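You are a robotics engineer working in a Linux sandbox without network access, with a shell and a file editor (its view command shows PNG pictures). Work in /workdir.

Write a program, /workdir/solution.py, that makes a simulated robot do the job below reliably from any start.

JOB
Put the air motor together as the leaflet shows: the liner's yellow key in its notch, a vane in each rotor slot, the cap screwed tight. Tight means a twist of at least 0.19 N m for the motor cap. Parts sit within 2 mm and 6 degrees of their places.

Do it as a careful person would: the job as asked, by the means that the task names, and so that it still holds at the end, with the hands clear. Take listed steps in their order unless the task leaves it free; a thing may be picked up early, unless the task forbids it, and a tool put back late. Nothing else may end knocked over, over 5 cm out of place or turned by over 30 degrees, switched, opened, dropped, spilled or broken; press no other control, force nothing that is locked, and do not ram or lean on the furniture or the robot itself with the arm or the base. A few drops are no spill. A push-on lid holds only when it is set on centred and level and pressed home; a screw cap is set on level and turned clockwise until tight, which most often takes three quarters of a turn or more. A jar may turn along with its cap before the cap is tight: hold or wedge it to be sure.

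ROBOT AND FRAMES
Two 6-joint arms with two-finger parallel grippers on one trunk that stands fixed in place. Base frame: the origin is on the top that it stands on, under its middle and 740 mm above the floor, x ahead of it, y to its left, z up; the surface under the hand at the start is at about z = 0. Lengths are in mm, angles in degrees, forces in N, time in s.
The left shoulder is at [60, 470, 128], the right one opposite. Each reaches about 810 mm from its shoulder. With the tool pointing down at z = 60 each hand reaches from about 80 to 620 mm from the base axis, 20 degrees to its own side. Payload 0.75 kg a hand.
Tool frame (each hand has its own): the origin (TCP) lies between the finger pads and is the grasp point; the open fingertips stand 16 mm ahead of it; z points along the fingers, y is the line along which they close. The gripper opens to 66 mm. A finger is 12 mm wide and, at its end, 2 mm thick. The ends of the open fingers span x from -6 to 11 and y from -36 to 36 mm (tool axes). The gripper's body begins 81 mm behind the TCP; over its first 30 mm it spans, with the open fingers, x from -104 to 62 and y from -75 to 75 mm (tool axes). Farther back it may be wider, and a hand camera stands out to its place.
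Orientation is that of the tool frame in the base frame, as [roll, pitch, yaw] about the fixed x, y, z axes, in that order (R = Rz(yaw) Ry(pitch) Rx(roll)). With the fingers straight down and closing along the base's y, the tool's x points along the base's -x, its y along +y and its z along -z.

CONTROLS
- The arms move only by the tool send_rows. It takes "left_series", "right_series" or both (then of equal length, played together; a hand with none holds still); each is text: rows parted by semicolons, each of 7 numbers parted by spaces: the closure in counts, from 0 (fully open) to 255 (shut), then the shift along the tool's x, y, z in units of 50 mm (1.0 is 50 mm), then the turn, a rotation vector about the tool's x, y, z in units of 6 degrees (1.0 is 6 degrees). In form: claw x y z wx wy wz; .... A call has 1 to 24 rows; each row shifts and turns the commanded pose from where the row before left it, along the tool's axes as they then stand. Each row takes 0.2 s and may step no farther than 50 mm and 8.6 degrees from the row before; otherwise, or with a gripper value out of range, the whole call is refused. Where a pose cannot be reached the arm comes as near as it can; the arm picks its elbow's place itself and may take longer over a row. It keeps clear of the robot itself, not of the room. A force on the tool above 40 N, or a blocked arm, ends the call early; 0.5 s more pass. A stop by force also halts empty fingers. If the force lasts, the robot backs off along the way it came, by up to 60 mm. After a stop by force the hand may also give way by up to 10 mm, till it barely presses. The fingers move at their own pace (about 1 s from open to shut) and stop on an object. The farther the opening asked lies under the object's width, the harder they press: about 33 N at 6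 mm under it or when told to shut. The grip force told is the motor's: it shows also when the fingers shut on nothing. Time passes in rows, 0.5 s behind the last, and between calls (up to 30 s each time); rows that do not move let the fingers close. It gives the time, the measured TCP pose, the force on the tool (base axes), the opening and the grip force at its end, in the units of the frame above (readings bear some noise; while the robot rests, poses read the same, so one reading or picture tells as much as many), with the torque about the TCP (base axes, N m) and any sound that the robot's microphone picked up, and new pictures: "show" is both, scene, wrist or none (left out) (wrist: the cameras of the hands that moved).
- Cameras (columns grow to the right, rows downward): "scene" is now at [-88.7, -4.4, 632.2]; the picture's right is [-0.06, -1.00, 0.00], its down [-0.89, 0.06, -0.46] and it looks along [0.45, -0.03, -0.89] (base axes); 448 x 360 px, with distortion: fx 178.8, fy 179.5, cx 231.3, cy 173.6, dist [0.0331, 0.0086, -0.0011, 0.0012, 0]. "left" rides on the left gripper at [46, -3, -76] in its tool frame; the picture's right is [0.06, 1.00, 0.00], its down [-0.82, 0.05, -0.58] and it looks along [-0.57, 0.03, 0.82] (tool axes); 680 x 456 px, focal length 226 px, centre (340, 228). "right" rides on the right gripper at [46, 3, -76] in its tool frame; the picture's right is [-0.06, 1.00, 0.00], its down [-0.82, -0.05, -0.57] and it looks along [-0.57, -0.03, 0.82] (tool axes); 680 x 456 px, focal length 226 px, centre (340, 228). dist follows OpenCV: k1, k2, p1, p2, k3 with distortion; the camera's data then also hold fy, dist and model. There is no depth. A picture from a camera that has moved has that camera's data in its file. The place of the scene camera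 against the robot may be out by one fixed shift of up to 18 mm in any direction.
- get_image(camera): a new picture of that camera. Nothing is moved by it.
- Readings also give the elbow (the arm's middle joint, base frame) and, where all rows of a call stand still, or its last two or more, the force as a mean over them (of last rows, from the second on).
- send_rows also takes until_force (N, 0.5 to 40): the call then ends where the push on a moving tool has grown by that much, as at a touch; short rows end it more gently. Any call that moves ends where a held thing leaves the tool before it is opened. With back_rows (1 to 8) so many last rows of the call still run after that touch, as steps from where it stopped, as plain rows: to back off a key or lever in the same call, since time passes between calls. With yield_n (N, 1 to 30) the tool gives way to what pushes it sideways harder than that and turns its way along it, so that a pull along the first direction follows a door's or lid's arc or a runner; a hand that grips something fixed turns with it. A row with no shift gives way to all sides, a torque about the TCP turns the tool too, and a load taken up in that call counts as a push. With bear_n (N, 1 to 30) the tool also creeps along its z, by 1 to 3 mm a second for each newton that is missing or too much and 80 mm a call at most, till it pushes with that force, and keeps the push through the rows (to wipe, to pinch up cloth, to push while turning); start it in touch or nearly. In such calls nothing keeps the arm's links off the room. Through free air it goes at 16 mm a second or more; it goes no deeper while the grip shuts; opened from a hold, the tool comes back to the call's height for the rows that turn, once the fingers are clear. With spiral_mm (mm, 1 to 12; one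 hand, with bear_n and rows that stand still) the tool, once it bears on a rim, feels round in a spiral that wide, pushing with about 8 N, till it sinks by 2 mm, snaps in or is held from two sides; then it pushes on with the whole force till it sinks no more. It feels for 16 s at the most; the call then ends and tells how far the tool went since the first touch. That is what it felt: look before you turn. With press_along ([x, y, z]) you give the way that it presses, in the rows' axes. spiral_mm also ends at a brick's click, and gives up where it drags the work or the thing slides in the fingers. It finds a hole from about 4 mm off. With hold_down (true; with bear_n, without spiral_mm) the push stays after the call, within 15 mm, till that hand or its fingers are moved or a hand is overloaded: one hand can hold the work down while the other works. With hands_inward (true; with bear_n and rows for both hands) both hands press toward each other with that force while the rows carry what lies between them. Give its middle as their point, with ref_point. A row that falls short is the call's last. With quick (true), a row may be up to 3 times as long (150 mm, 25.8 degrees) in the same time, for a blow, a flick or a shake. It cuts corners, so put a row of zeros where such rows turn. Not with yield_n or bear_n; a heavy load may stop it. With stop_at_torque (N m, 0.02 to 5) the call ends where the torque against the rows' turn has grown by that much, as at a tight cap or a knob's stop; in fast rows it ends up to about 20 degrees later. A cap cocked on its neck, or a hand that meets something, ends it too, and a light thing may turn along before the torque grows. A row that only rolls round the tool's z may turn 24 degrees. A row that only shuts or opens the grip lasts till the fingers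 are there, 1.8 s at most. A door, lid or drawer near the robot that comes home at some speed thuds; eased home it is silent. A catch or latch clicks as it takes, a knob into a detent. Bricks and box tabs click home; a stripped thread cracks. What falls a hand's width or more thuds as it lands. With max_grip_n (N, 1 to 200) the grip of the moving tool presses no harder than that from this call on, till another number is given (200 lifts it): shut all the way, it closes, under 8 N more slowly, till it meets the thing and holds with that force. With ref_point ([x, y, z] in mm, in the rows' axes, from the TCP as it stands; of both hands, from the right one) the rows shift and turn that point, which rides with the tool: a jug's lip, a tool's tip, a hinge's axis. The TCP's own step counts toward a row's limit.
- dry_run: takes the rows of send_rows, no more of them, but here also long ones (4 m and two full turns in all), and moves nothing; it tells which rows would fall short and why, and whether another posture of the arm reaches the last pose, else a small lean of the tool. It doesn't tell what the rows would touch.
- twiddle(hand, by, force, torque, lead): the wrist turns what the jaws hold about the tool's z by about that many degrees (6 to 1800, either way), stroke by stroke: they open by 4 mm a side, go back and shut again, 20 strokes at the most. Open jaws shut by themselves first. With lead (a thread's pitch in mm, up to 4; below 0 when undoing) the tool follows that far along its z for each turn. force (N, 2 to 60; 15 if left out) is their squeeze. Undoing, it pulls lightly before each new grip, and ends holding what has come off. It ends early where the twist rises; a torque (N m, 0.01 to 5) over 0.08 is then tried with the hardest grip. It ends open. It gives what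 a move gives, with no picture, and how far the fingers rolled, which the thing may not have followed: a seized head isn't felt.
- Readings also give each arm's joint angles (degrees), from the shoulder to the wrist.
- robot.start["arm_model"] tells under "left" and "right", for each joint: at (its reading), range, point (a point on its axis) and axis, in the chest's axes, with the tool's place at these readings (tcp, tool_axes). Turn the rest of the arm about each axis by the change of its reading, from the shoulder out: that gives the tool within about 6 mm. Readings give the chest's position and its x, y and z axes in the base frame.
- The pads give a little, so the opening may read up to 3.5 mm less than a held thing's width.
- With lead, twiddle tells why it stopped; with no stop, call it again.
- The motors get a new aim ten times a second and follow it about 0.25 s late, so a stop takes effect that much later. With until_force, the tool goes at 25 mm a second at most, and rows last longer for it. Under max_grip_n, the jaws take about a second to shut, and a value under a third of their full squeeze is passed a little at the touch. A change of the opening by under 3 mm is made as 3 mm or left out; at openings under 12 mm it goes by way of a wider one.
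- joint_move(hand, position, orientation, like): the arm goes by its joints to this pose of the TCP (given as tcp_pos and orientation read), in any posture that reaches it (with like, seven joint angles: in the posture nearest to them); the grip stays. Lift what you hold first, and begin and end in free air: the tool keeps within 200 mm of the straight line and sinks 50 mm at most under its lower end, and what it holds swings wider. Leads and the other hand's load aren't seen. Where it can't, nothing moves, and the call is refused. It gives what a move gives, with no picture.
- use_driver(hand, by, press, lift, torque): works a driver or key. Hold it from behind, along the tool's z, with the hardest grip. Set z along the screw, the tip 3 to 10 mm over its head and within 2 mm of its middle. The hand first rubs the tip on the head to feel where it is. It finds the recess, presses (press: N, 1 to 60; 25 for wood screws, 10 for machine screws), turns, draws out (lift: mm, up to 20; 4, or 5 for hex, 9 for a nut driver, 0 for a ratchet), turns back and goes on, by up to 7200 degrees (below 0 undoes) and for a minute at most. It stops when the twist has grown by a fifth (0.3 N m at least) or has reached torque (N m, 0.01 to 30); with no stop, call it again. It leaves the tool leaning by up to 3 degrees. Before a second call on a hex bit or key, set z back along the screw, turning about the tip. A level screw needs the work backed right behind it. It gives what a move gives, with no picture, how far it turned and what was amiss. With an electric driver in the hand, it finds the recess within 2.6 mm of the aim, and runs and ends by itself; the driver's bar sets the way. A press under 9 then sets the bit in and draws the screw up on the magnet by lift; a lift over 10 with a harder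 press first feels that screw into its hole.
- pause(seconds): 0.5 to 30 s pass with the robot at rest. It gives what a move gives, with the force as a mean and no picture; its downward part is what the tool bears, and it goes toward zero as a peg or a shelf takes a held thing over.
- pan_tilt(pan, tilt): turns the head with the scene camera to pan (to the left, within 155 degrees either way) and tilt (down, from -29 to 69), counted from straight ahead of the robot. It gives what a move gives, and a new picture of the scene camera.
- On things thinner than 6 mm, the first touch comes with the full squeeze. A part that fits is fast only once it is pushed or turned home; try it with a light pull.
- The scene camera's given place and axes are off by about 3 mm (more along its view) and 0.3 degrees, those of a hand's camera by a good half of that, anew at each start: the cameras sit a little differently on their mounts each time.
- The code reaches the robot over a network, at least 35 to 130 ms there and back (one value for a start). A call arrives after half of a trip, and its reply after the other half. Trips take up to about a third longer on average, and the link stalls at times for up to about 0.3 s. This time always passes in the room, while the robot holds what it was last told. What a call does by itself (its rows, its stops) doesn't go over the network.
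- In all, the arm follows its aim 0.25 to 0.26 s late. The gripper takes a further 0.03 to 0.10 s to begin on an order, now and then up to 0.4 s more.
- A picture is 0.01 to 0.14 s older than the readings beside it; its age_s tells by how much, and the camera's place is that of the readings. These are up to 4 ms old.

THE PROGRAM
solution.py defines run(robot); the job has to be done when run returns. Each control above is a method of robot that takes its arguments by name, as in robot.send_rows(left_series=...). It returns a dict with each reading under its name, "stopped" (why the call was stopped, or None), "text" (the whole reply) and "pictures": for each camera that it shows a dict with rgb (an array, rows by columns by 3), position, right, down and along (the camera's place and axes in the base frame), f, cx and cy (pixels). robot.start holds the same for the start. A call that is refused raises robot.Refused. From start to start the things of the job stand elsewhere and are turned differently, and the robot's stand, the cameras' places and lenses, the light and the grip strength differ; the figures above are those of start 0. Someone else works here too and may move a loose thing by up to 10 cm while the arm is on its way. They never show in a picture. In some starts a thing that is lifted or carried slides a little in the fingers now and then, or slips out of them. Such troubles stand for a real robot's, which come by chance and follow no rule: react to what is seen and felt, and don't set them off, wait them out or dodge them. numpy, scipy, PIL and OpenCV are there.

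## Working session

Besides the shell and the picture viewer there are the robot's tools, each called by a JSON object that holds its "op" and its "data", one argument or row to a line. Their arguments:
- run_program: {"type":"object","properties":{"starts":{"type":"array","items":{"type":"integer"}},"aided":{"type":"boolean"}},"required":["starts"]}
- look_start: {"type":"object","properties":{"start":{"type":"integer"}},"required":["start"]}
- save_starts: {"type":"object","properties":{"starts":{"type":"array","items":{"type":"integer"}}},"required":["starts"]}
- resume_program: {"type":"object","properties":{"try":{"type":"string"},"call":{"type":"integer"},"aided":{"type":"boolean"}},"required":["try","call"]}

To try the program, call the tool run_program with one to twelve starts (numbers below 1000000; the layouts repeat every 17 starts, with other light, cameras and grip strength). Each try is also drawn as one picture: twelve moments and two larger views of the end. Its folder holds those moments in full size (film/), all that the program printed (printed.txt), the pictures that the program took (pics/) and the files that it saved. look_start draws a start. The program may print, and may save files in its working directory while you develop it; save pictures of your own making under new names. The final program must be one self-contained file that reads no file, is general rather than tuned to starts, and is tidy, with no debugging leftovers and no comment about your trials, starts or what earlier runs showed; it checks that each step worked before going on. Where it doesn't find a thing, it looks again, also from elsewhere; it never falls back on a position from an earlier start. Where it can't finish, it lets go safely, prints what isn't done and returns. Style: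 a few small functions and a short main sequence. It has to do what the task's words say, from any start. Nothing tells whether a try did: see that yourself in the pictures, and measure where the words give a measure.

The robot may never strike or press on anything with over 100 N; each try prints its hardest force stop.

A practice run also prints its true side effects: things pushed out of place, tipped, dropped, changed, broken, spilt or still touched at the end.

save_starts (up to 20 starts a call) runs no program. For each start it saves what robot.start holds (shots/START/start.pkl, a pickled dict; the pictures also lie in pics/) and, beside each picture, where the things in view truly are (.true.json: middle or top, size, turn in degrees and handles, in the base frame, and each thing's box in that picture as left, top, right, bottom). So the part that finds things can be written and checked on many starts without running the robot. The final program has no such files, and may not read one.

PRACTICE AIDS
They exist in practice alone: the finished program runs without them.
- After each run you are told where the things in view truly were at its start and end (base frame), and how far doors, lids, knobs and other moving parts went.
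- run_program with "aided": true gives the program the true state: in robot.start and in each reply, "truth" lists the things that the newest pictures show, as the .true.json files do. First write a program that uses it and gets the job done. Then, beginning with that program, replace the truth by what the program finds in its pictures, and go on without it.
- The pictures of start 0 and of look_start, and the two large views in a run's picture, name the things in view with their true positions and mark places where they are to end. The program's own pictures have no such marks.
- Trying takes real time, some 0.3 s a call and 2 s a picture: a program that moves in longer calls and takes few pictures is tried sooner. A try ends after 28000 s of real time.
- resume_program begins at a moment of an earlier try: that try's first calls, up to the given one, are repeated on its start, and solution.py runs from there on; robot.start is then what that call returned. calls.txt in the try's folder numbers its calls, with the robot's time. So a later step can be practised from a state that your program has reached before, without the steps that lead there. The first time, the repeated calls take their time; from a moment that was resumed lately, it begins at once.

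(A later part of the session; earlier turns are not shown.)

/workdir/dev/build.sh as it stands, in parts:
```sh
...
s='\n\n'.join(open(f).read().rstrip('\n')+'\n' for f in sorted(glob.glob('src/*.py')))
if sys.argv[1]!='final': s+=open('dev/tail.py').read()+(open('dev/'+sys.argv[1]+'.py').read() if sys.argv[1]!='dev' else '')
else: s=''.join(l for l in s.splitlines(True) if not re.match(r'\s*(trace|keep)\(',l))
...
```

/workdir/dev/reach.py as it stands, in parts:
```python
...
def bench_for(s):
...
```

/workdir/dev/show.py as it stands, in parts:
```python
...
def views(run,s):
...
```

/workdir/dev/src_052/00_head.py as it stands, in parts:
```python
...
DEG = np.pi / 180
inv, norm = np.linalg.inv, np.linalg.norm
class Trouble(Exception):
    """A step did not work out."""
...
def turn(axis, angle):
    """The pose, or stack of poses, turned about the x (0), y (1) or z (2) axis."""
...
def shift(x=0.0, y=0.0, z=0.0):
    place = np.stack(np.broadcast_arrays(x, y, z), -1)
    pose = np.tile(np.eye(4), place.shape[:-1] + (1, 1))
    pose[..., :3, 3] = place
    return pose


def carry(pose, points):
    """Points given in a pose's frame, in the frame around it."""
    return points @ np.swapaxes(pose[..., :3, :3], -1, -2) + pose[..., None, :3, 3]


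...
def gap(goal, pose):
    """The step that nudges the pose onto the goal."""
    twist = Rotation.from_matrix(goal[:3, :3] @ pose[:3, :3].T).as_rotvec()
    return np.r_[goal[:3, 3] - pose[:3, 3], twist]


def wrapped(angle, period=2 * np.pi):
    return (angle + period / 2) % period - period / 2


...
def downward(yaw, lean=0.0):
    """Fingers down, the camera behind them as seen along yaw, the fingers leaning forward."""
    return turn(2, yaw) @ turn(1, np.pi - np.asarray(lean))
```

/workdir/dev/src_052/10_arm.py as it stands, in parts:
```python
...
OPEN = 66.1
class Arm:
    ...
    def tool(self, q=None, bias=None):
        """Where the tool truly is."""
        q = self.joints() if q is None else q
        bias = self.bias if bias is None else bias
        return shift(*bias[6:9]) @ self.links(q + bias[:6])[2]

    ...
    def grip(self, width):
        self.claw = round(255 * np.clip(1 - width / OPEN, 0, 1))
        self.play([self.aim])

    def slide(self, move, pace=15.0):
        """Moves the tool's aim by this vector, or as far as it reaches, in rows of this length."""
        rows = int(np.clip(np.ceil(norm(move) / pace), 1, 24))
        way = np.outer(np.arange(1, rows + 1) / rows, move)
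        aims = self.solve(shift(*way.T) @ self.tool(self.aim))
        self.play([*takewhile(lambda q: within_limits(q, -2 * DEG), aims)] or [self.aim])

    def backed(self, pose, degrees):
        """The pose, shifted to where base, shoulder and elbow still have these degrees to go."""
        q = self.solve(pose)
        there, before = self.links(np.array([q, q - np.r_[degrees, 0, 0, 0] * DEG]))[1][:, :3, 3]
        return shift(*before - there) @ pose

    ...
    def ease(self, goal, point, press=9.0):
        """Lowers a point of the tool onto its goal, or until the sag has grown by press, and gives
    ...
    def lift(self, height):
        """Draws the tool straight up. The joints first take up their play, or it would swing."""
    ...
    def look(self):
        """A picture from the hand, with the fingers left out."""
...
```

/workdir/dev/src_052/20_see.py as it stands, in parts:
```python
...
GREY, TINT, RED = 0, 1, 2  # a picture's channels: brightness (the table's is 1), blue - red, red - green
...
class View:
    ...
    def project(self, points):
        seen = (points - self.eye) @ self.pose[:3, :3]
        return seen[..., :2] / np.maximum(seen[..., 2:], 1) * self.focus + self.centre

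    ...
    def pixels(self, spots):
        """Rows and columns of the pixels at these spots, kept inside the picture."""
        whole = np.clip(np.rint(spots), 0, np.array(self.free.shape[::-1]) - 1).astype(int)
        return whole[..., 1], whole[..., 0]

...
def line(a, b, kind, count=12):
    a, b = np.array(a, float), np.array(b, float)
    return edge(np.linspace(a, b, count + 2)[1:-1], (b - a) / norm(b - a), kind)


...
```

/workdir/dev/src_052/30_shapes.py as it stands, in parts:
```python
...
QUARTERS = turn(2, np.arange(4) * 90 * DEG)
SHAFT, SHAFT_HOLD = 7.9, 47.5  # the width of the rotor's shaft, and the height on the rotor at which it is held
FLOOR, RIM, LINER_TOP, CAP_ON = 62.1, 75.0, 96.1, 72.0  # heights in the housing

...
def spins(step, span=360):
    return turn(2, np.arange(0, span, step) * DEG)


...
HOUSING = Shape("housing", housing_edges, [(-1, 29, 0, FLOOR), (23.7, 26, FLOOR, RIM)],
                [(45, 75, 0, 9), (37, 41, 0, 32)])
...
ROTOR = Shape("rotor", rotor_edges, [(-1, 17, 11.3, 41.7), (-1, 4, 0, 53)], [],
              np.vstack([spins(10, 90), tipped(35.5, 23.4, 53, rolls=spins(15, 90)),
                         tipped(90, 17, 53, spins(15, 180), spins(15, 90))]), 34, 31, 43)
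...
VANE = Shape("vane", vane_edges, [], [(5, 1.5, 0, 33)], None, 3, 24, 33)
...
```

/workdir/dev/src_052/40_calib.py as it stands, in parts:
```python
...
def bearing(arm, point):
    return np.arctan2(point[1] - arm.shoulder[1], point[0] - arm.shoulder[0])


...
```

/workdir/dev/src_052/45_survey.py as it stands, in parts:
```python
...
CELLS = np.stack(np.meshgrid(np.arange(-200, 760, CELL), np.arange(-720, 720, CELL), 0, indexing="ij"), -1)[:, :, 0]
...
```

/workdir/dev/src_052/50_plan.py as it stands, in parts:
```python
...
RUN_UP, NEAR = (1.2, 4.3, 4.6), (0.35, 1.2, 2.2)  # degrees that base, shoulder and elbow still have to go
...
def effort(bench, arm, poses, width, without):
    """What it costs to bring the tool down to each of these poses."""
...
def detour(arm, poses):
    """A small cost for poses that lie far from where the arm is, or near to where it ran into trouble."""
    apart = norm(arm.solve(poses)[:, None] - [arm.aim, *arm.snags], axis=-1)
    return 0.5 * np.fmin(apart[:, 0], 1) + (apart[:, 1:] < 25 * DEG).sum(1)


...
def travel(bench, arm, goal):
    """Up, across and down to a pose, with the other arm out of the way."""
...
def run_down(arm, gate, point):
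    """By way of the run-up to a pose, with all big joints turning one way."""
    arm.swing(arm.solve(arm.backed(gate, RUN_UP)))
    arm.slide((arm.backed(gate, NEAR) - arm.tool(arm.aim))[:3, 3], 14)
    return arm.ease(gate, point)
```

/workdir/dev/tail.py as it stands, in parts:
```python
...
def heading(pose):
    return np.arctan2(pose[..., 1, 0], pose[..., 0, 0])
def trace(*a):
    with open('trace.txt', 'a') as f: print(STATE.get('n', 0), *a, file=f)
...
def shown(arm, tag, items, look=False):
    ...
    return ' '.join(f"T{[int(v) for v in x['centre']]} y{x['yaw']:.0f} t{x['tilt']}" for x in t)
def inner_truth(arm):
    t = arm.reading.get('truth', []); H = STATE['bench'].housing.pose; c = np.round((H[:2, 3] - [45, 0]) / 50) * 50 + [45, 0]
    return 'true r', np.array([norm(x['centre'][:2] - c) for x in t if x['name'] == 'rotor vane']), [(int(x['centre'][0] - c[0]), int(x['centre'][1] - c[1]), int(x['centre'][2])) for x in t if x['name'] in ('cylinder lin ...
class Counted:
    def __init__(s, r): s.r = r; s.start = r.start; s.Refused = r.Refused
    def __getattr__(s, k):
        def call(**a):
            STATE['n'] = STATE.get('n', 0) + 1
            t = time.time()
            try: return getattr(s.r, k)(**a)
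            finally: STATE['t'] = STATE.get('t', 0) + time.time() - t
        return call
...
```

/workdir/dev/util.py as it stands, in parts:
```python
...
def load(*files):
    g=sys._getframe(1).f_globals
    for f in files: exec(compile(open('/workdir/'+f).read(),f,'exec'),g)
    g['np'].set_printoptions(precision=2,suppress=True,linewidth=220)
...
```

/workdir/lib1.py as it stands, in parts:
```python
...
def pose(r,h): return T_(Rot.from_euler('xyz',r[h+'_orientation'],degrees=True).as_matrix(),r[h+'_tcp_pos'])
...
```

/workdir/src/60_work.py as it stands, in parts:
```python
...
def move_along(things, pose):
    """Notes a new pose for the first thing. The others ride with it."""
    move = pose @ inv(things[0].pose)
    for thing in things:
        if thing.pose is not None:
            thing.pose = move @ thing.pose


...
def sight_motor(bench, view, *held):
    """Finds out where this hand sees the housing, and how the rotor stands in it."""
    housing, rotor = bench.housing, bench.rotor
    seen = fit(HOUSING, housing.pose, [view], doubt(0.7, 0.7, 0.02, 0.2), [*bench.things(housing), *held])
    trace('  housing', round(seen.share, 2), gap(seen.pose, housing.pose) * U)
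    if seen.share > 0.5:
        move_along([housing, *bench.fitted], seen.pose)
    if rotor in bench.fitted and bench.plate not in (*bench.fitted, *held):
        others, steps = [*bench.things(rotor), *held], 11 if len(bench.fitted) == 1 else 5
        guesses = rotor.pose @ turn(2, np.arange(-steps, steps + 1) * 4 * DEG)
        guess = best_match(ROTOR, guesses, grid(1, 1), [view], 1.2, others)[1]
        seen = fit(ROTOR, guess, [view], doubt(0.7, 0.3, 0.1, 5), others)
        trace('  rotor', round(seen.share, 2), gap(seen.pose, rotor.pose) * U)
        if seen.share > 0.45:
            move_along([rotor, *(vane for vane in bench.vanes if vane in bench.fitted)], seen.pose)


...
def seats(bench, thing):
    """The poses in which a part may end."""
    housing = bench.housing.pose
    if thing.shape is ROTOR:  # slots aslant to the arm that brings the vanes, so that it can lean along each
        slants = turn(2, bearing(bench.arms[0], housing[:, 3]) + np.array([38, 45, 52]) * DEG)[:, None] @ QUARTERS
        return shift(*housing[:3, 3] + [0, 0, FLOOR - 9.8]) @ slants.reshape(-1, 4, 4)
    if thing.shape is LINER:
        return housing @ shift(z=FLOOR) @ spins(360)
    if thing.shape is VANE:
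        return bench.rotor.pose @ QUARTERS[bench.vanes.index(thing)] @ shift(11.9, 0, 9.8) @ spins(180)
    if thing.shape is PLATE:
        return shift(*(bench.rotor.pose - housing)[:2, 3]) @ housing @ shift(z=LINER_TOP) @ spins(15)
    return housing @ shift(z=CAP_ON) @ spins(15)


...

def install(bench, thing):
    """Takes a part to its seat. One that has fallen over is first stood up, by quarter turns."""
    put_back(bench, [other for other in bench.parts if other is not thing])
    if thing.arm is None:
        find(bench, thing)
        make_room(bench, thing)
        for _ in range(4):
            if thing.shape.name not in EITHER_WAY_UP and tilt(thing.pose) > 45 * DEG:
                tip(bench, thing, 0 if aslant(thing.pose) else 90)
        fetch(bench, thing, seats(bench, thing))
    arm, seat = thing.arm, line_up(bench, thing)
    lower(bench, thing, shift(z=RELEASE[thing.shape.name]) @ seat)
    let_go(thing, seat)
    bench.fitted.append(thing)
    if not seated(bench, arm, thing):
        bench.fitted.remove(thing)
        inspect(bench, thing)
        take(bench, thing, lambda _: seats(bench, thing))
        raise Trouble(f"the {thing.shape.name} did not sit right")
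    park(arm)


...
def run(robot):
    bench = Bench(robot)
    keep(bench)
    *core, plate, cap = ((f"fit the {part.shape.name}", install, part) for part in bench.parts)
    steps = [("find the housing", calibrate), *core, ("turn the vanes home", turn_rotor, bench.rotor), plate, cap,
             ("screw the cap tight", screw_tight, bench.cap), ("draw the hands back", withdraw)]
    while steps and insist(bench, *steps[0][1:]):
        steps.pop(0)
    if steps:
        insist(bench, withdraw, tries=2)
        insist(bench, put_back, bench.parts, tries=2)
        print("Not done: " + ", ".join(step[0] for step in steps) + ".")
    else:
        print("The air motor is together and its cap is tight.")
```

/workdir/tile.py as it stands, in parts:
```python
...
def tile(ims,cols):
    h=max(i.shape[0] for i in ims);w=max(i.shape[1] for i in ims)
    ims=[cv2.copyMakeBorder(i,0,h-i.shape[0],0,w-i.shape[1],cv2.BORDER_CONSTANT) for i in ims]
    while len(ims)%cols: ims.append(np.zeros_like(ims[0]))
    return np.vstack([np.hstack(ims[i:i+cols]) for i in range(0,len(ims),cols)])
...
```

```bash
cd /workdir; cat runs/055_*/trace.txt | cut -c1-220
```

```text
3   housing 0.86 [ 0.11  0.24 -0.03  0.   -0.01  0.06]
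3   rotor 0.57 [ 0.2   0.07 -0.03 -0.   -0.01  1.21]
5 costs [0.42 0.79] [array([[318.08,  -5.6 ,  95.06,   1.  ],
       [326.96,  -9.15,  97.62,   1.  ]]), array([[326.96,  -9.15,  97.62,   1.  ],
       [318.08,  -5.6 ,  95.06,   1.  ]])]
9   housing 0.86 [-0.37 -0.1   0.16  0.   -0.    0.03]
9   rotor 0.65 [-0.22 -0.01 -0.03  0.   -0.   -2.36]
12    ease [  6.92  -1.59 -20.49] push 0.0 [-0.2, -2.9, 4.1]
13    ease [  4.69  -1.8  -15.39] push -0.6 [0.3, -2.4, 5.3]
14    ease [  3.37  -1.12 -11.28] push -0.2 [1.0, -3.4, 4.8]
15    ease [ 2.03 -1.08 -7.07] push -0.0 [0.8, -4.4, 4.3]
16    ease [ 1.24  0.19 -1.96] push -0.5 [0.8, -3.2, 3.8]
17    ease [ 0.25 -0.44 -0.56] push -0.6 [0.0, -0.5, 3.8]
17    ease [  0.25  -0.44 -20.56] push 0.0 [0.0, -0.5, 3.8]
18    ease [ -0.19   0.08 -15.56] push -0.6 [1.2, -3.5, 4.1]
19    ease [ -0.08   0.07 -11.86] push 0.3 [1.6, -2.8, 5.1]
20    ease [-0.12  0.08 -8.05] push 0.9 [1.2, -3.1, 4.7]
21    ease [-0.75  0.32 -5.24] push 2.5 [0.4, -3.8, 8.3]
22    ease [-1.32  0.81 -5.13] push 5.5 [1.1, -7.0, 15.8]
23    ease [-1.31  0.84 -5.12] push 8.9 [0.9, -5.9, 17.5]
24 down [18.5  -1.33 42.07  1.  ]  ('true r', array([12.53, 12.08, 15.65, 13.  ]), [(0, 0, 79), (-1, 0, 80)])
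27 drag [18.19 -1.12 42.04  1.  ] [3.2, -9.5, 16.7]  [([309.0, -7.0, 79.0], 2, -26.0)]
30 drag [17.55 -1.07 42.14  1.  ] [4.6, -9.9, 16.9]  [([309.0, -7.0, 78.0], 0, -26.0)]
33 drag [16.9  -0.73 42.15  1.  ] [6.3, -10.2, 16.5]  [([309.0, -6.0, 78.0], 1, -26.0)]
36 drag [16.09 -0.02 42.14  1.  ] [6.8, -11.9, 17.1]  [([308.0, -6.0, 78.0], 2, -26.0)]
45    slack 9 [-2.1  -2.22  5.44 -0.61  0.03 -0.07]
46    lift [-1.98 -3.08 32.27 -0.61  0.03  0.06]
48   housing 0.75 [-0.14  0.1   0.26 -0.   -0.   -0.01]
48   rotor 0.66 [ 0.45 -0.06 -0.07  0.   -0.    0.1 ]
48 after [17.8 17.6 18.4 18.7]  ('true r', array([12.53, 12.08, 13.42, 13.  ]), [(0, 0, 79), (-1, 0, 79)])
48 costs [0.41 0.81] [array([[317.84,  -5.58,  95.39,   1.  ],
       [326.58,  -9.47,  97.95,   1.  ]]), array([[326.58,  -9.47,  97.95,   1.  ],
       [317.84,  -5.58,  95.39,   1.  ]])]
51   housing 0.89 [ 0.19 -0.26  0.1   0.   -0.    0.05]
51   rotor 0.69 [-0.29  0.04  0.01  0.02 -0.   -0.39]
54    ease [  6.51  -1.42 -19.86] push 0.0 [0.5, -3.3, 4.5]
55    ease [  4.81  -1.44 -14.56] push -0.7 [0.2, -2.3, 3.5]
56    ease [  3.87  -0.44 -10.65] push -0.2 [1.3, -3.6, 5.2]
57    ease [ 2.17 -0.86 -6.05] push -0.2 [0.0, -2.1, 3.0]
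58    ease [ 0.67  0.09 -1.03] push -1.2 [-0.2, -0.1, 3.1]
58    ease [  0.67   0.09 -21.03] push 0.0 [-0.2, -0.1, 3.1]
59    ease [  0.03  -0.38 -17.23] push 0.6 [0.6, -2.7, 4.4]
60    ease [ -0.01  -0.16 -13.02] push 0.8 [1.3, -2.9, 4.4]
61    ease [-0.32 -0.36 -8.42] push 0.7 [1.0, -3.2, 4.4]
62    ease [-0.77 -0.2  -5.  ] push 1.6 [0.9, -3.2, 8.1]
63    ease [-1.49  0.55 -5.3 ] push 5.1 [1.2, -4.0, 13.9]
64    ease [-1.57  0.56 -5.31] push 8.5 [2.2, -7.5, 16.6]
65 down [19.16  0.57 42.22  1.  ]  ('true r', array([12.53, 12.08, 14.32, 13.  ]), [(0, 0, 79), (-1, 0, 80)])
68 drag [19.15  0.63 42.22  1.  ] [2.5, -5.9, 15.5]  [([308.0, -6.0, 79.0], 3, -26.0)]
71 drag [17.72  0.66 41.83  1.  ] [3.6, -8.1, 14.6]  [([308.0, -6.0, 78.0], 0, -26.0)]
74 drag [17.3   0.72 41.72  1.  ] [6.5, -11.5, 15.2]  [([307.0, -6.0, 78.0], 0, -26.0)]
77 drag [15.65  1.26 41.82  1.  ] [4.9, -10.1, 13.6]  [([306.0, -5.0, 78.0], 2, -26.0)]
85    slack 8 [-2.42 -0.02  1.2   0.17  0.15  0.02]
86    lift [-2.11 -0.29 24.89  0.73  0.26  0.18]
88   housing 0.81 [-0.26  0.01 -0.1  -0.   -0.    0.02]
88   rotor 0.65 [-0.19  0.21 -0.1   0.02  0.01 -0.62]
88 after [18.  17.1 18.3 18.1]  ('true r', array([12.08, 12.08, 12.08, 13.  ]), [(0, 0, 79), (-1, 0, 79)])
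88 costs [0.41 0.81] [array([[316.51,  -7.32,  95.29,   1.  ],
       [325.18, -11.35,  97.86,   1.  ]]), array([[325.18, -11.35,  97.86,   1.  ],
       [316.51,  -7.32,  95.29,   1.  ]])]
91   housing 0.89 [ 0.53 -0.08 -0.07 -0.   -0.    0.02]
91   rotor 0.71 [-0.2  -0.02 -0.02 -0.    0.   -0.02]
94    ease [  5.67  -1.59 -20.28] push 0.0 [0.9, -4.2, 4.6]
95    ease [  4.57  -1.33 -15.18] push -0.5 [0.7, -1.7, 3.0]
96    ease [  3.53  -1.5  -10.97] push -0.3 [0.9, -3.3, 4.4]
97    ease [ 2.61 -0.21 -5.66] push -1.1 [0.7, -3.5, 4.3]
98    ease [ 0.71 -0.56 -1.85] push -1.2 [0.1, -2.1, 3.0]
99    ease [ 0.12 -0.6   0.15] push -1.8 [-0.1, 0.4, 3.0]
99    ease [  0.12  -0.6  -19.85] push 0.0 [-0.1, 0.4, 3.0]
100    ease [ -0.03   0.17 -16.94] push 1.4 [1.0, -3.5, 5.4]
101    ease [ -0.42   0.45 -12.24] push 1.3 [0.3, -3.0, 3.7]
102    ease [-0.36  0.67 -7.63] push 1.1 [1.5, -3.1, 5.0]
103    ease [-0.79  0.61 -4.92] push 2.8 [2.2, -6.8, 12.7]
104    ease [-0.87  0.67 -4.91] push 5.8 [2.0, -7.1, 15.7]
105    ease [-0.96  0.7  -4.91] push 8.7 [1.7, -6.1, 17.5]
106 down [19.   -0.98 41.62  1.  ]  ('true r', array([12.08, 11.18, 12.08, 13.  ]), [(0, 0, 79), (-1, -1, 80)])
109 drag [18.89 -0.88 41.62  1.  ] [2.1, -8.3, 16.9]  [([306.0, -5.0, 79.0], 0, -26.0)]
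112 drag [17.89 -0.51 41.31  1.  ] [4.8, -9.8, 17.2]  [([306.0, -5.0, 79.0], 2, -26.0)]
115 drag [17.48  0.48 41.4   1.  ] [6.6, -11.4, 15.0]  [([306.0, -5.0, 79.0], 1, -26.0)]
118 drag [16.68  1.04 41.5   1.  ] [7.2, -12.8, 14.8]  [([305.0, -5.0, 79.0], 2, -26.0)]
128    slack 10 [-3.73 -0.34  2.31  0.11  0.51  0.16]
129    lift [-3.9  -1.51 25.93  0.23  0.56 -0.08]
131   housing 0.81 [-0.47  0.16 -0.14 -0.   -0.    0.04]
131   rotor 0.69 [ 0.46 -0.29  0.01  0.   -0.    1.08]
131 after [17.9 17.7 18.  16.9]  ('true r', array([12.08, 12.08, 12.08, 13.42]), [(0, 0, 79), (-2, 0, 79)])
131 end 103 robot 101
```

```bash
cd /workdir; cat src/20_see.py | sed -n 1,110p; cat > dev/vm2.py <<'P'
from show import *
import re
out=[]
for d in sorted(glob.glob('runs/0[45][0-9]_start*/log.pkl')):
    run,s=d[5:8],d.split('start')[1].split('/')[0]
    if not re.match('04[0-7]|053',run): continue
    H,V=views(run,s);c=np.round((H[:2,3]-[45,0])/50)*50+[45,0]
    for v in V:
        if v.name=='done' and v.items[0][0] is VANE:
            rotor=[p for sh,p in v.things if sh is ROTOR][0];hous=[p for sh,p in v.things if sh is HOUSING][0]
            pin=turn(2,np.arctan2(rotor[1,0],rotor[0,0]));pin[:3,3]=hous[:3,3]+[0,0,FLOOR-9.8]
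            for x in v.truth:
                if x['name']=='rotor vane' and x['centre'][2]>70:
                    u=np.array(x['centre'][:2])-c;k=int(round((np.arctan2(u[1],u[0])-np.arctan2(rotor[1,0],rotor[0,0]))/(np.pi/2)))%4
                    rec=dict(run=run,s=s,n=v.n,r=u@(pin@QUARTERS[k])[:2,0],k=k,ang=np.degrees(np.arctan2(u[1],u[0])))
                    for nm,base in (('pin',pin),('fit',rotor)):
                        P=base@QUARTERS[k];rr=np.arange(2,24,.1);pts=carry(P,np.array([[a,b,42.8] for b in np.arange(-3,3.1,.5) for a in rr]))
                        sp=v.project(pts);rec[nm]=cv2.remap(v.image,np.float32(sp)[None],None,cv2.INTER_LINEAR)[0].reshape(13,len(rr),-1)
                        rec[nm+'free']=v.free[v.pixels(sp)].reshape(13,-1)
                        rec[nm+'rgb']=cv2.remap(v.rgb,np.float32(sp)[None],None,cv2.INTER_LINEAR)[0].reshape(13,len(rr),-1)
                    rec['eye']=carry(inv(pin@QUARTERS[k]),v.eye[None])[0];out.append(rec)
pickle.dump(out,open('/tmp/vm2.pkl','wb'));print(len(out))
P
time python3 dev/vm2.py
```

```text
# ------------------------------------------------------------------ seeing

GREY, TINT, RED = 0, 1, 2  # a picture's channels: brightness (the table's is 1), blue - red, red - green
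FAR_FIT = 6, 5, 4, 3, 2, 1.5, 1.5  # how far off, in pixels, edges are sought in each round of a fit
Fit = namedtuple("Fit", "pose share proof firmness")
# A shape gives its edges as seen from an eye, is made of tubes (bore, radius, bottom, top) and boxes (half length,
# half width, bottom, top), and has poses in which it rests. The fingers span its width at the height of its hold.
Shape = namedtuple("Shape", "name edges tubes boxes rests width hold top", defaults=[None] * 4)


class View:
    """A picture, white-balanced and free of distortion, with the pose of its camera."""

    def __init__(self, picture, pose, white):
        self.pose, self.eye = pose, pose[:3, 3]
        self.focus = np.array([picture["f"], picture.get("fy", picture["f"])])
        self.centre = np.array([picture["cx"], picture["cy"]]) - 0.5
        rgb = picture["rgb"].astype(np.float32) / np.float32(white)
        if "dist" in picture:
            lens = np.vstack([np.column_stack([np.diag(self.focus), self.centre]), [0, 0, 1]])
            rgb = cv2.undistort(rgb, lens, np.array(picture["dist"], float))
        red, green, blue = np.moveaxis(rgb, -1, 0)
        self.image = cv2.GaussianBlur(np.dstack([rgb.mean(2), blue - red, red - green]), (0, 0), 0.6)
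        self.free = np.pad(np.ones(np.subtract(rgb.shape[:2], 8), np.uint8), 4)

    def project(self, points):
        seen = (points - self.eye) @ self.pose[:3, :3]
        return seen[..., :2] / np.maximum(seen[..., 2:], 1) * self.focus + self.centre

    def cover(self, outline, margin):
        """Leaves out the part of the picture inside this outline in space."""
        corners = np.int32(np.clip(self.project(outline), -5000, 5000))
        cv2.fillPoly(self.free, [corners], 0)
        cv2.polylines(self.free, [corners], True, 0, 2 * margin + 1)

    def pixels(self, spots):
        """Rows and columns of the pixels at these spots, kept inside the picture."""
        whole = np.clip(np.rint(spots), 0, np.array(self.free.shape[::-1]) - 1).astype(int)
        return whole[..., 1], whole[..., 0]

    def normals(self, points, tangents):
        """Where edge points show, and the direction across the edge there."""
        spots = self.project(points)
        along = self.project(points + 0.1 * tangents) - spots
        along /= norm(along, axis=-1, keepdims=True) + 1e-9
        return spots, np.stack([-along[..., 1], along[..., 0]], -1)

    def seek(self, spots, normals, kinds, reach):
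        """How far along each normal the picture's edge lies, and how strong it is."""
        steps = np.arange(-reach - 1, reach + 1.01, 0.5)
        line = spots[:, None] + steps[:, None] * normals[:, None]
        beside = normals[:, None, ::-1] * [1, -1]
        profile = sum(cv2.remap(self.image, np.float32(line + k * beside), None, cv2.INTER_CUBIC) for k in (-1, 0, 1))
        each = np.arange(len(spots))
        profile = profile[each, :, kinds[:, 0].astype(int)] / 3
        slope, steps = profile[:, 2:] - profile[:, :-2], steps[2:-2]
        slope = np.where(kinds[:, 1:] == 0, np.abs(slope), slope * kinds[:, 1:])
        before, at, after = slope[:, :-2], slope[:, 1:-1], slope[:, 2:]
        peaks = np.maximum(at, 0) * (at >= before) * (at >= after)
        best = each, np.argmax(peaks * np.exp(-0.5 * (steps / reach) ** 2), 1)
        fine = 0.25 * (before - after)[best] / np.minimum((before - 2 * at + after)[best], -1e-6)
        return steps[best[1]] + np.clip(fine, -0.5, 0.5), peaks[best]

    @lru_cache(maxsize=8)
    def slopes(self, blur):
        """The direction of the picture's slope where it has an edge, fading to zero where it has none."""
        image = cv2.GaussianBlur(self.image, (0, 0), blur)
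        slope = np.stack([cv2.Sobel(image, -1, 1, 0), cv2.Sobel(image, -1, 0, 1)], -1) * blur / 8
        return slope / np.sqrt((slope ** 2).sum(-1, keepdims=True) + 0.03 ** 2) * self.free[..., None, None]


def edge(points, tangents, kind):
    """Rows of point, tangent and kind. The kind is a channel and the sign of its step on crossing
    the edge to the right of the tangent, as seen by the camera; 0 stands for either sign."""
    return np.column_stack([points, np.broadcast_to(tangents, points.shape), np.tile(kind, (len(points), 1))])


def moved(rows, pose):
    return np.column_stack([carry(pose, rows[:, :3]), rows[:, 3:6] @ pose[:3, :3].T, rows[:, 6:]])


def line(a, b, kind, count=12):
    a, b = np.array(a, float), np.array(b, float)
    return edge(np.linspace(a, b, count + 2)[1:-1], (b - a) / norm(b - a), kind)


def outline(corners, kind, count=12):
    return np.vstack([line(a, b, kind, count) for a, b in zip(corners, np.roll(corners, -1, 0))])


def rectangle(x, y, z, kind, count=16):
    return outline([(x, y, z), (-x, y, z), (-x, -y, z), (x, -y, z)], kind, count)


def ring(eye, radius, z, kind, half=0, x=0.0):
    """A circle, or its half near to (1) or far from (-1) the eye. Its kind counts outward."""
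    angle = np.linspace(0, 2 * np.pi, int(16 + 2 * radius), endpoint=False)
    out = np.column_stack([np.cos(angle), np.sin(angle), 0 * angle])
    points = out * radius + [x, 0, z]
    rows = edge(points, np.cross([0, 0, np.sign(eye[2] - z)], out), kind)
    return rows[half * ((eye - points) * out).sum(1) >= 0]


def flanks(eye, radius, bottom, top, kind):
    """The two sides of a cylinder's silhouette. Their kind counts outward."""
    spread = np.arccos(min(1, radius / np.hypot(*eye[:2])))
    (x, y), (u, v) = [radius * np.array([np.cos(a), np.sin(a)]) for a in np.arctan2(eye[1], eye[0]) + [spread, -spread]]
    count = int(spread * (top - bottom) / 3)
    return np.vstack([line((x, y, bottom), (x, y, top), kind, count), line((u, v, top), (u, v, bottom), kind, count)])

517
real	1m25.826s
user	1m21.690s
sys	0m3.631s
```

```bash
cd /workdir; cat > /tmp/an2.py <<'P'
import pickle,numpy as np,cv2,sys
sys.path.insert(0,'/workdir');from tile import tile
R=pickle.load(open('/tmp/vm2.pkl','rb'));rng=np.random.default_rng(1)
big=[x for x in R if x['r']>13.6][::2][:16];sm=[R[i] for i in rng.choice(len(R),24,replace=False)]
ims=[]
for x in big+sm:
    im=cv2.resize((255*(x['pinrgb'][...,::-1]/255.)**.7).astype(np.uint8),(264,72),interpolation=cv2.INTER_LINEAR)
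    im=np.vstack([np.zeros((16,264,3),np.uint8),im])
    for e in (-5,5): cv2.line(im,(int((x['r']+e-2)*12),16),(int((x['r']+e-2)*12),24),(0,255,0))
    e=x['eye'];cv2.putText(im,f"r{x['r']:.1f} a{x['ang']:.0f} ex{(e[0]-12)/(e[2]-42):.2f} ey{e[1]/(e[2]-42):.2f} z{e[2]-42:.0f}",(2,12),0,.4,(0,255,255));ims.append(im)
cv2.imwrite('view/a.png',tile(ims,4))
P
python3 /tmp/an2.py
```

```text
(no output)
```

View /workdir/view/a.png

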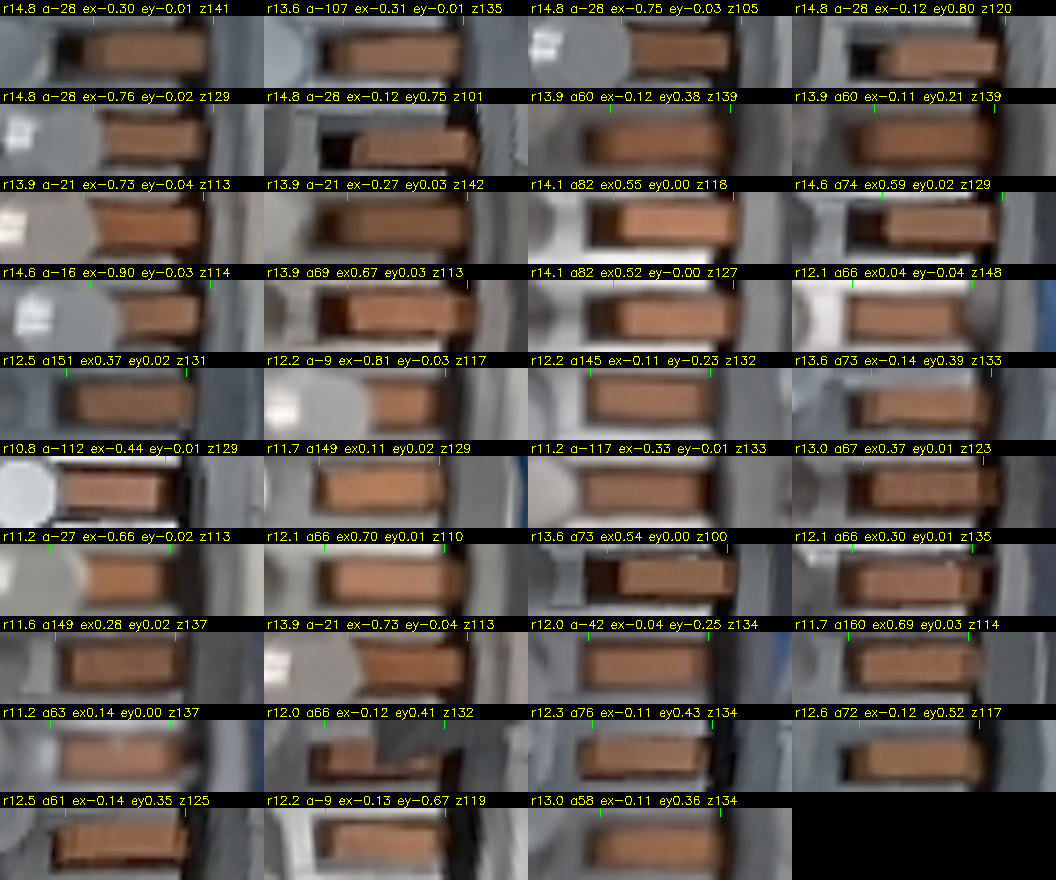

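```bash
cd /workdir; cat > /tmp/an3.py <<'P'
import pickle,numpy as np,cv2,sys
R=pickle.load(open('/tmp/vm2.pkl','rb'));rr=np.arange(2,24,.1)
def prof(x,nm,norm_):
    c=x[nm][5:8].mean(0);return c[:,2]/(c[:,0]+.25) if norm_ else c[:,2]
def ends(p):
    on=rr[p>=.6*np.percentile(p,85)];return on.min(),on.max()
def edges(p,L=9.3):
    g=np.gradient(cv2.GaussianBlur(p[None],(0,0),3)[0]);c=np.arange(10,16.5,.05)
    s=np.interp(c-L/2,rr,g)-np.interp(c+L/2,rr,g);return c[s.argmax()]
def box(p,L=9.3):
    c=np.arange(10,16.5,.1);return c[np.argmax([p[np.abs(rr-a)<L/2].mean() for a in c])]
f=lambda e:f'{np.median(e):5.2f}±{e.std():.2f} [{np.percentile(e,2):5.2f} {np.percentile(e,98):5.2f}]'
R=[x for x in R if x['pinfree'][6].min()>0]
r=np.array([x['r'] for x in R]);ex=np.array([(x['eye'][0]-12)/(x['eye'][2]-42) for x in R]);ey=np.array([x['eye'][1]/(x['eye'][2]-42) for x in R])
for nm in ('pin','fit'):
  for n_ in (0,1):
    P=[prof(x,nm,n_) for x in R];E=np.array([ends(p) for p in P]);G=np.array([edges(p) for p in P]);B=np.array([box(p) for p in P])
    for cl,sel in (('facing',ex>.12),('side',(abs(ex+.1)<=.22)),('away',ex<-.32)):
        print(nm,n_,f'{cl:7}',sel.sum(),'in',f((E[:,0]-r)[sel]),'out',f((E[:,1]-r)[sel]),'mid',f((E.mean(1)-r)[sel]),'edges',f((G-r)[sel]),'box',f((B-r)[sel]))
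P
python3 /tmp/an3.py; sed -n '/^def viewpoints/,/^$/p' src/*.py
```

```text
pin 0 facing  168 in -4.14±0.45 [-5.03 -3.29] out  5.01±0.70 [ 3.99  5.92] mid  0.45±0.48 [-0.51  1.27] edges  0.58±0.50 [-0.67  1.48] box  0.45±0.42 [-0.48  1.23]
pin 0 side    217 in -4.36±0.44 [-5.38 -3.49] out  4.52±1.80 [ 3.81 12.24] mid  0.08±0.98 [-0.76  4.01] edges  0.00±0.45 [-0.84  1.00] box  0.06±0.40 [-0.73  0.91]
pin 0 away    97 in -3.42±1.29 [-5.13 -0.50] out  4.17±0.42 [ 3.27  5.04] mid  0.44±0.67 [-0.68  1.98] edges  0.30±1.37 [-1.16  4.05] box  0.45±0.83 [-0.65  2.73]
pin 1 facing  168 in -5.06±0.69 [-6.41 -3.75] out  5.74±0.62 [ 4.65  7.03] mid  0.35±0.55 [-0.70  1.49] edges  0.58±0.96 [-1.28  2.24] box  0.42±0.58 [-0.95  1.41]
pin 1 side    217 in -5.08±0.60 [-6.42 -3.95] out  5.37±0.78 [ 4.30  6.41] mid  0.13±0.56 [-0.78  1.18] edges -0.02±0.89 [-1.67  1.77] box  0.12±0.51 [-0.77  1.23]
pin 1 away    97 in -3.50±1.52 [-5.56 -0.30] out  4.95±0.51 [ 3.97  6.04] mid  0.82±0.80 [-0.48  2.53] edges  0.81±1.24 [-0.71  4.26] box  0.86±0.87 [-0.43  3.10]
fit 0 facing  168 in -4.28±0.44 [-5.19 -3.44] out  4.79±0.45 [ 3.80  5.75] mid  0.22±0.40 [-0.64  1.06] edges  0.38±0.48 [-0.66  1.25] box  0.22±0.40 [-0.59  1.10]
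fit 0 side    217 in -4.40±0.43 [-5.28 -3.57] out  4.52±1.74 [ 3.71 12.23] mid  0.06±0.96 [-0.80  3.99] edges  0.00±0.48 [-0.87  0.88] box  0.04±0.40 [-0.81  0.83]
fit 0 away    97 in -3.43±1.31 [-4.97 -0.37] out  4.33±0.44 [ 3.33  5.08] mid  0.55±0.70 [-0.61  2.03] edges  0.43±1.36 [-0.81  4.15] box  0.64±0.86 [-0.73  3.10]
fit 1 facing  168 in -5.18±0.67 [-6.76 -4.08] out  5.60±0.57 [ 4.61  6.89] mid  0.17±0.51 [-0.84  1.26] edges  0.25±0.97 [-1.76  2.00] box  0.30±0.54 [-1.27  1.31]
fit 1 side    217 in -5.08±0.57 [-6.31 -3.95] out  5.31±0.48 [ 4.36  6.24] mid  0.09±0.46 [-0.73  1.06] edges -0.15±0.90 [-1.61  1.69] box  0.06±0.48 [-0.74  1.20]
fit 1 away    97 in -3.35±1.53 [-5.36 -0.17] out  5.08±0.51 [ 4.04  6.04] mid  0.93±0.81 [-0.40  2.55] edges  0.93±1.21 [-0.52  4.27] box  0.98±0.88 [-0.43  3.21]
def viewpoints(arm, point, yaw, lean, distance):
    """Joint angles for looking at a point from one side, with the hand ever more stretched out."""
    stretch = turn(2, bearing(arm, point)) @ turn(1, -np.arange(0, 45, 5) * DEG)
    q = arm.solve(shift(*point) @ stretch @ downward(yaw * DEG, lean * DEG) @ shift(z=-distance))
    return q[within_limits(q)]
```

```bash
cd /workdir; diff -r dev/src_049 src | grep -v '^[<>]' | head -30; cp dev/src_049/*.py src/; sed -n '/^def stroke/,/^def turn_cap/p;/^def screw_tight/,/^# ---/p;/^def run(/,$p' src/60_work.py; cat dev/housings.json | head -c 600; sed -n 1,30p dev/reach.py
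```

```text
diff -r dev/src_049/30_shapes.py src/30_shapes.py
6a7
diff -r dev/src_049/60_work.py src/60_work.py
341c341
---
344c344
---
351a352,412
373,386c434,435
---
388c437
---
432c481,482
---
def stroke(bench, arm, grip):
    """From where to where the last joint can turn with the hand on the cap."""
    q = np.tile(arm.solve(grip), (29, 1))
    q[:, 5] = np.linspace(-140, 140, 29) * DEG
    free = np.isfinite(effort(bench, arm, arm.tool(q), OPEN, bench.fitted))
    span = max((list(run) for able, run in groupby(range(29), free.item) if able), key=len, default=[])
    return q[span, 5]


def turn_cap(arm, cap, start, end):
def screw_tight(bench, cap):
    tip = np.array([0, 0, 15, 1])
    arm = bench.nearest_arm(bench.housing.pose[:, 3])
    grips = seats(bench, cap)[0] @ shift(z=CAP.hold) @ downward(np.arange(0, 360, 15) * DEG) @ shift(z=-tip[2])
    span = stroke(bench, arm, grips[0])
    trace(' screw', arm.side, span[[0, -1]] / DEG, arm.solve(grips[0]) / DEG)
    if len(span) < 7:
        raise Trouble("there is no room to turn the cap")
    grip = grips[np.argmin(np.abs(arm.solve(grips)[:, 5] - span.mean()))]
    arm.grip(OPEN)
    travel(bench, arm, arm.backed(shift(z=21) @ grip, RUN_UP))
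    run_down(arm, shift(z=21) @ grip, tip)
    if arm.ease(grip, tip)[2] < -3:
        raise Trouble("the fingers did not get round the cap")
    turn_cap(arm, cap, span[0], span[-1])
    if cap.turned < 180 * DEG:
        arm.roll(span[0])
        cap.turned = 0.0
        raise Trouble("the cap has jammed on its thread")


# ------------------------------------------------------------------ the job
def run(robot):
    bench = Bench(robot)
    keep(bench)
    steps = [("find the housing", calibrate), *((f"fit the {part.shape.name}", install, part) for part in bench.parts),
             ("screw the cap tight", screw_tight, bench.cap), ("draw the hands back", withdraw)]
    while steps and insist(bench, *steps[0][1:]):
        steps.pop(0)
    if steps:
        insist(bench, withdraw, tries=2)
        insist(bench, put_back, bench.parts, tries=2)
        print("Not done: " + ", ".join(step[0] for step in steps) + ".")
    else:
        print("The air motor is together and its cap is tight.")
{"4": [195, -100], "5": [195, 50], "6": [295, -50], "7": [345, -50], "3": [295, 0]}from util import *
load('src/00_head.py','src/10_arm.py','src/20_see.py','src/30_shapes.py','src/40_calib.py','src/45_survey.py','src/50_plan.py','src/60_work.py')
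def trace(*a): pass
import os
def bench_for(s):
    start=pickle.load(open(f'shots/{s}/start.pkl','rb'))
    T={t['name']:t for t in json.load(open(glob.glob(f'/workdir/shots/{s}/pics/*scene*.true.json')[0]))['things']}
    B=Bench(Fake(start))
    f=f'/tmp/H{s}.npy'
    if not os.path.exists(f):
        p=start['pictures']['scene'];v=View(p,camera_pose(p),np.median(p['rgb'][100:200,140:300],(0,1)))
        guesses=[shift(x,y)@turn(2,yaw*DEG) for x in (150,250,350,450) for y in (-200,-100,0,100,200) for yaw in (0,)]
        np.save(f,best_match(HOUSING,guesses,grid(50,4),[v],1.0)[1])
    B.housing.pose=np.load(f)
    for th,n,dy in ((B.rotor,'slotted rotor',0),(B.liner,'cylinder liner',90),(B.plate,'brass end plate',0),(B.cap,'motor cap',0),(B.block,'vane block',90)):
        t=T[n];th.pose=shift(*t['centre'][:2])@turn(2,(t['yaw']+dy)*DEG)
        if t.get('tilt'): th.pose=shift(*t['centre'][:2],17)@turn(1,90*DEG)@shift(z=-26.5)
    for v,p in zip(B.vanes,(B.block.pose@POCKETS)[:4]): v.pose=p
    cov=np.zeros(CELLS.shape[:2],bool)
    for n,t in T.items():
        if n.split()[-1] in('leaflet','torch','notebook','tape'):
            q=carry(inv(shift(*t['centre'][:2])@turn(2,t['yaw']*DEG)),CELLS);cov|=(np.abs(q[...,0])<t['size'][0]/2+8)&(np.abs(q[...,1])<t['size'][1]/2+8)
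    for y in(470,-470): cov|=norm(CELLS-[60,y,0],axis=-1)<70
    cov|=CELLS[...,0]<-40
    B.heights=np.minimum(45+1.5*depth(cov),280)*cov
    for A in B.arms: A.aim=A.solve(shift(300,420*A.sign,270)@downward(0))
    return B
if __name__=='__main__':
  for s in range(17):
    B=bench_for(s);out=[];t0=time.time()
```

```bash
cd /workdir; python3 - <<'P'
s=open('src/60_work.py').read()
def rep(a,b):
    global s
    assert s.count(a)==1,a
    s=s.replace(a,b)
rep('''    """Finds out where this hand sees the housing, and how the rotor stands in it."""''','''    """Finds out where this hand sees the housing, and how the rotor is turned in it."""''')
rep('''            move_along([rotor, *(vane for vane in bench.vanes if vane in bench.fitted)], seen.pose)
''','''            vanes = [vane for vane in bench.vanes if vane in bench.fitted]
            move_along([rotor, *vanes], rotor.pose @ turn(2, gap(seen.pose, rotor.pose)[5]))
''')
rep('''        return shift(*(bench.rotor.pose - housing)[:2, 3]) @ housing @ shift(z=LINER_TOP) @ spins(15)
''','''        return housing @ shift(z=LINER_TOP) @ spins(15)
''')
i=s.index('# ------------------------------------------------------------------ ',s.index('def install('))
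s=s[:i]+'''# ------------------------------------------------------------------ drawing the vanes in

def easiest(bench, poses, width):
    """The arm that gets most easily to one of these poses over the motor, and the number of that pose."""
    costs = np.array([effort(bench, arm, poses, width, bench.fitted) + detour(arm, poses) for arm in bench.arms])
    if np.isinf(costs.min()):
        raise Trouble("no hand can get at the vanes")
    side, number = np.unravel_index(costs.argmin(), costs.shape)
    return bench.arms[side], number


def vane_radii(bench):
    """How far the middle of each vane lies from the rotor's axis, by its brown top as seen from straight above."""
    poses = bench.housing.pose @ shift(z=LINER_TOP + 125) @ spins(15) @ downward(0, -12 * DEG) @ shift(-46, 0, 76)
    arm, number = easiest(bench, poses, OPEN)
    arm.grip(OPEN)
    travel(bench, arm, poses[number])
    view = arm.look()
    sight_motor(bench, view)
    radii = np.arange(10.5, 16, 0.1)
    tops = bench.rotor.pose @ QUARTERS[:, None, None] @ shift(radii[:, None] + np.linspace(-4.6, 4.6, 24), 0, VANE_TOP)
    brown = [cv2.remap(view.image[..., RED], np.float32(view.project(top[..., :3, 3])), None, cv2.INTER_LINEAR)
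             for top in tops]
    trace(' RADII', arm.side, radii[np.sum(brown, -1).argmax(-1)], np.mean(brown, -1).max(-1), shown(arm, 'radii', [(ROTOR, bench.rotor.pose)]), inner_truth(arm))
    return radii[np.sum(brown, -1).argmax(-1)]


def draw_in(bench, quarter, radius):
    """Sets a corner of the shut fingertips on a vane, and draws it to the bottom of its slot."""
    rotor, corner = bench.rotor, shift(8.3, 0, 15.5)
    touches = quarter @ shift(radius + 1, 0, VANE_TOP) @ downward(0, np.arange(20, 36, 5) * DEG) @ inv(corner)
    arm, number = easiest(bench, rotor.pose @ touches, 0)
    arm.grip(OPEN)
    travel(bench, arm, arm.backed(shift(z=14) @ rotor.pose @ touches[number], RUN_UP))
    sight_motor(bench, arm.look())
    touch, slot = rotor.pose @ touches[number], rotor.pose @ quarter
    arm.grip(0)
    run_down(arm, shift(z=14) @ touch, corner[:, 3])
    arm.ease(shift(z=-5) @ touch, corner[:, 3], 3.5)
    trace('  DOWN', arm.side, number, round(np.degrees(heading(slot))), (inv(slot) @ arm.tool() @ corner)[:3, 3], arm.reading[arm.side + '_force'])
    for _ in range(7):
        if (inv(slot) @ arm.tool() @ corner)[0, 3] > 12:
            arm.slide(-2 * slot[:3, 0])
            trace('  drag', (inv(slot) @ arm.tool() @ corner)[:3, 3], arm.reading[arm.side + '_force'])
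    arm.lift(30)


def settle_vanes(bench):
    """Vanes bounce as they land, and one that has slid outward is drawn back in."""
    for limit in np.linspace(12.8, 13.5, 8):
        radii = vane_radii(bench)
        if radii.max() <= limit:
            return
        draw_in(bench, QUARTERS[radii.argmax()], radii.max())
    raise Trouble("a vane stays too far out")


'''+s[i:]
rep('''    steps = [("find the housing", calibrate), *((f"fit the {part.shape.name}", install, part) for part in bench.parts),
''','''    *core, plate, cap = ((f"fit the {part.shape.name}", install, part) for part in bench.parts)
    steps = [("find the housing", calibrate), *core, ("settle the vanes", settle_vanes), plate, cap,
''')
open('src/60_work.py','w').write(s)
s=open('src/30_shapes.py').read()
rep('''FLOOR, RIM, LINER_TOP''','''VANE_TOP = 42.8  # its height on the rotor
FLOOR, RIM, LINER_TOP''')
open('src/30_shapes.py','w').write(s)
s=open('dev/tail.py').read()
a=s.index('def inner_truth');b=s.index('class Counted')
s=s[:a]+'''def inner_truth(arm):
    t = arm.reading.get('truth', []); B = STATE['bench']; H = B.housing.pose; c = np.round((H[:2, 3] - [45, 0]) / 50) * 50 + [45, 0]
    V = [x for x in t if x['name'] == 'rotor vane']
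    if not V: return ''
    near = [max(V, key=lambda x: (x['centre'][:2] - c) @ p[:2, 0]) for p in B.rotor.pose @ QUARTERS]
    return 'TRUE ' + str(np.array([norm(x['centre'][:2] - c) for x in near])) + ' skew ' + str([int(wrapped(x['yaw'] - r['yaw'], 90)) for x in near for r in t if r['name'] == 'slotted rotor']) + str([(int(x['centre'][0] - c[0]), int(x['centre'][1] - c[1]), int(x['centre'][2]), int(x['yaw'])) for x in t if x['name'] in ('cylinder liner', 'slotted rotor')])
'''+s[b:]
open('dev/tail.py','w').write(s)
P
cat > dev/reach2.py <<'P'
from reach import *
import reach
B=bench_for(3);B.fitted=[]
for t in B.parts+[B.block]: t.pose=None
B.heights*=CELLS[...,0]<130
for x in (195,245,295,345):
  for y in (-100,-50,0,50,100):
    B.housing.pose=H=shift(x,y);out=[]
    poses=H@shift(z=LINER_TOP+125)@spins(15)@downward(0,-12*DEG)@shift(-46,0,76)
    out.append([effort(B,A,poses,OPEN,[]).min() for A in B.arms])
    for k in range(4):
        worst=None
        for sl in (30,45,60):
            rot=shift(x,y,FLOOR-9.8)@turn(2,bearing(B.arms[0],H[:,3])+sl*DEG)
            t=rot@QUARTERS[k]@shift(15,0,VANE_TOP)@downward(0,np.arange(20,36,5)*DEG)@inv(shift(8.3,0,15.5))
            c=[effort(B,A,t,0,[]).min() for A in B.arms]
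            if worst is None or min(c)>min(worst): worst=c
        out.append(worst)
    print(x,y,*[np.round(o,1) for o in out],round(np.degrees(bearing(B.arms[0],H[:,3]))+45))
P
cd dev; cd ..; python3 dev/reach2.py
```

```text
195 -100 [1.8 0.2] [1.3 1. ] [inf 0.7] [inf 0.9] [1.8 inf] -32
195 -50 [0.6 0.3] [0.8 0.9] [inf 0.7] [inf 0.9] [0.8 1.2] -30
195 0 [0.4 0.4] [0.8 0.9] [1.1 0.7] [1.1 0.9] [0.8 2. ] -29
195 50 [0.3 0.6] [0.8 1.8] [1.  0.7] [1.1 1.2] [0.8 inf] -27
195 100 [0.2 1.8] [0.8 inf] [1.1 1.1] [1.2 3.2] [0.8 inf] -25
245 -100 [2.6 0.2] [1.7 1. ] [inf 0.7] [inf  1.] [4.  9.3] -27
245 -50 [0.7 0.3] [1.2 0.8] [inf 0.7] [inf  1.] [1.2 9.3] -25
245 0 [0.5 0.5] [0.8 0.8] [1.6 0.7] [1.6 1.1] [0.8 inf] -23
245 50 [0.3 0.7] [0.8 2.1] [1.  0.7] [1.2 1.9] [0.8 inf] -21
245 100 [0.2 2.6] [0.8 inf] [1.2 1.5] [1.2 inf] [0.8 inf] -18
295 -100 [inf 0.3] [2.2 0.9] [inf 0.7] [inf  1.] [inf inf] -23
295 -50 [1.  0.4] [1.  0.9] [inf 0.7] [inf  1.] [ 2. inf] -21
295 0 [0.5 0.5] [0.8 0.8] [inf 0.7] [3.9 3. ] [0.8 inf] -18
295 50 [0.4 1. ] [0.8 2.5] [1.5 0.9] [1.5 inf] [0.8 inf] -16
295 100 [0.3 inf] [0.8 inf] [1.2 2.1] [1.2 inf] [0.8 inf] -13
345 -100 [inf 0.3] [3.4 0.9] [inf 0.7] [inf 1.1] [inf inf] -18
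345 -50 [2.  0.5] [1.5 0.9] [inf 0.7] [inf 1.9] [3.3 inf] -16
345 0 [0.7 0.7] [1.1 1. ] [inf 0.7] [inf inf] [1.1 inf] -14
345 50 [0.5 2. ] [0.8 2.9] [12.   1.6] [12. inf] [0.8 inf] -11
345 100 [0.3 inf] [0.8 inf] [1.2 4. ] [1.2 inf] [0.8 inf] -7
```

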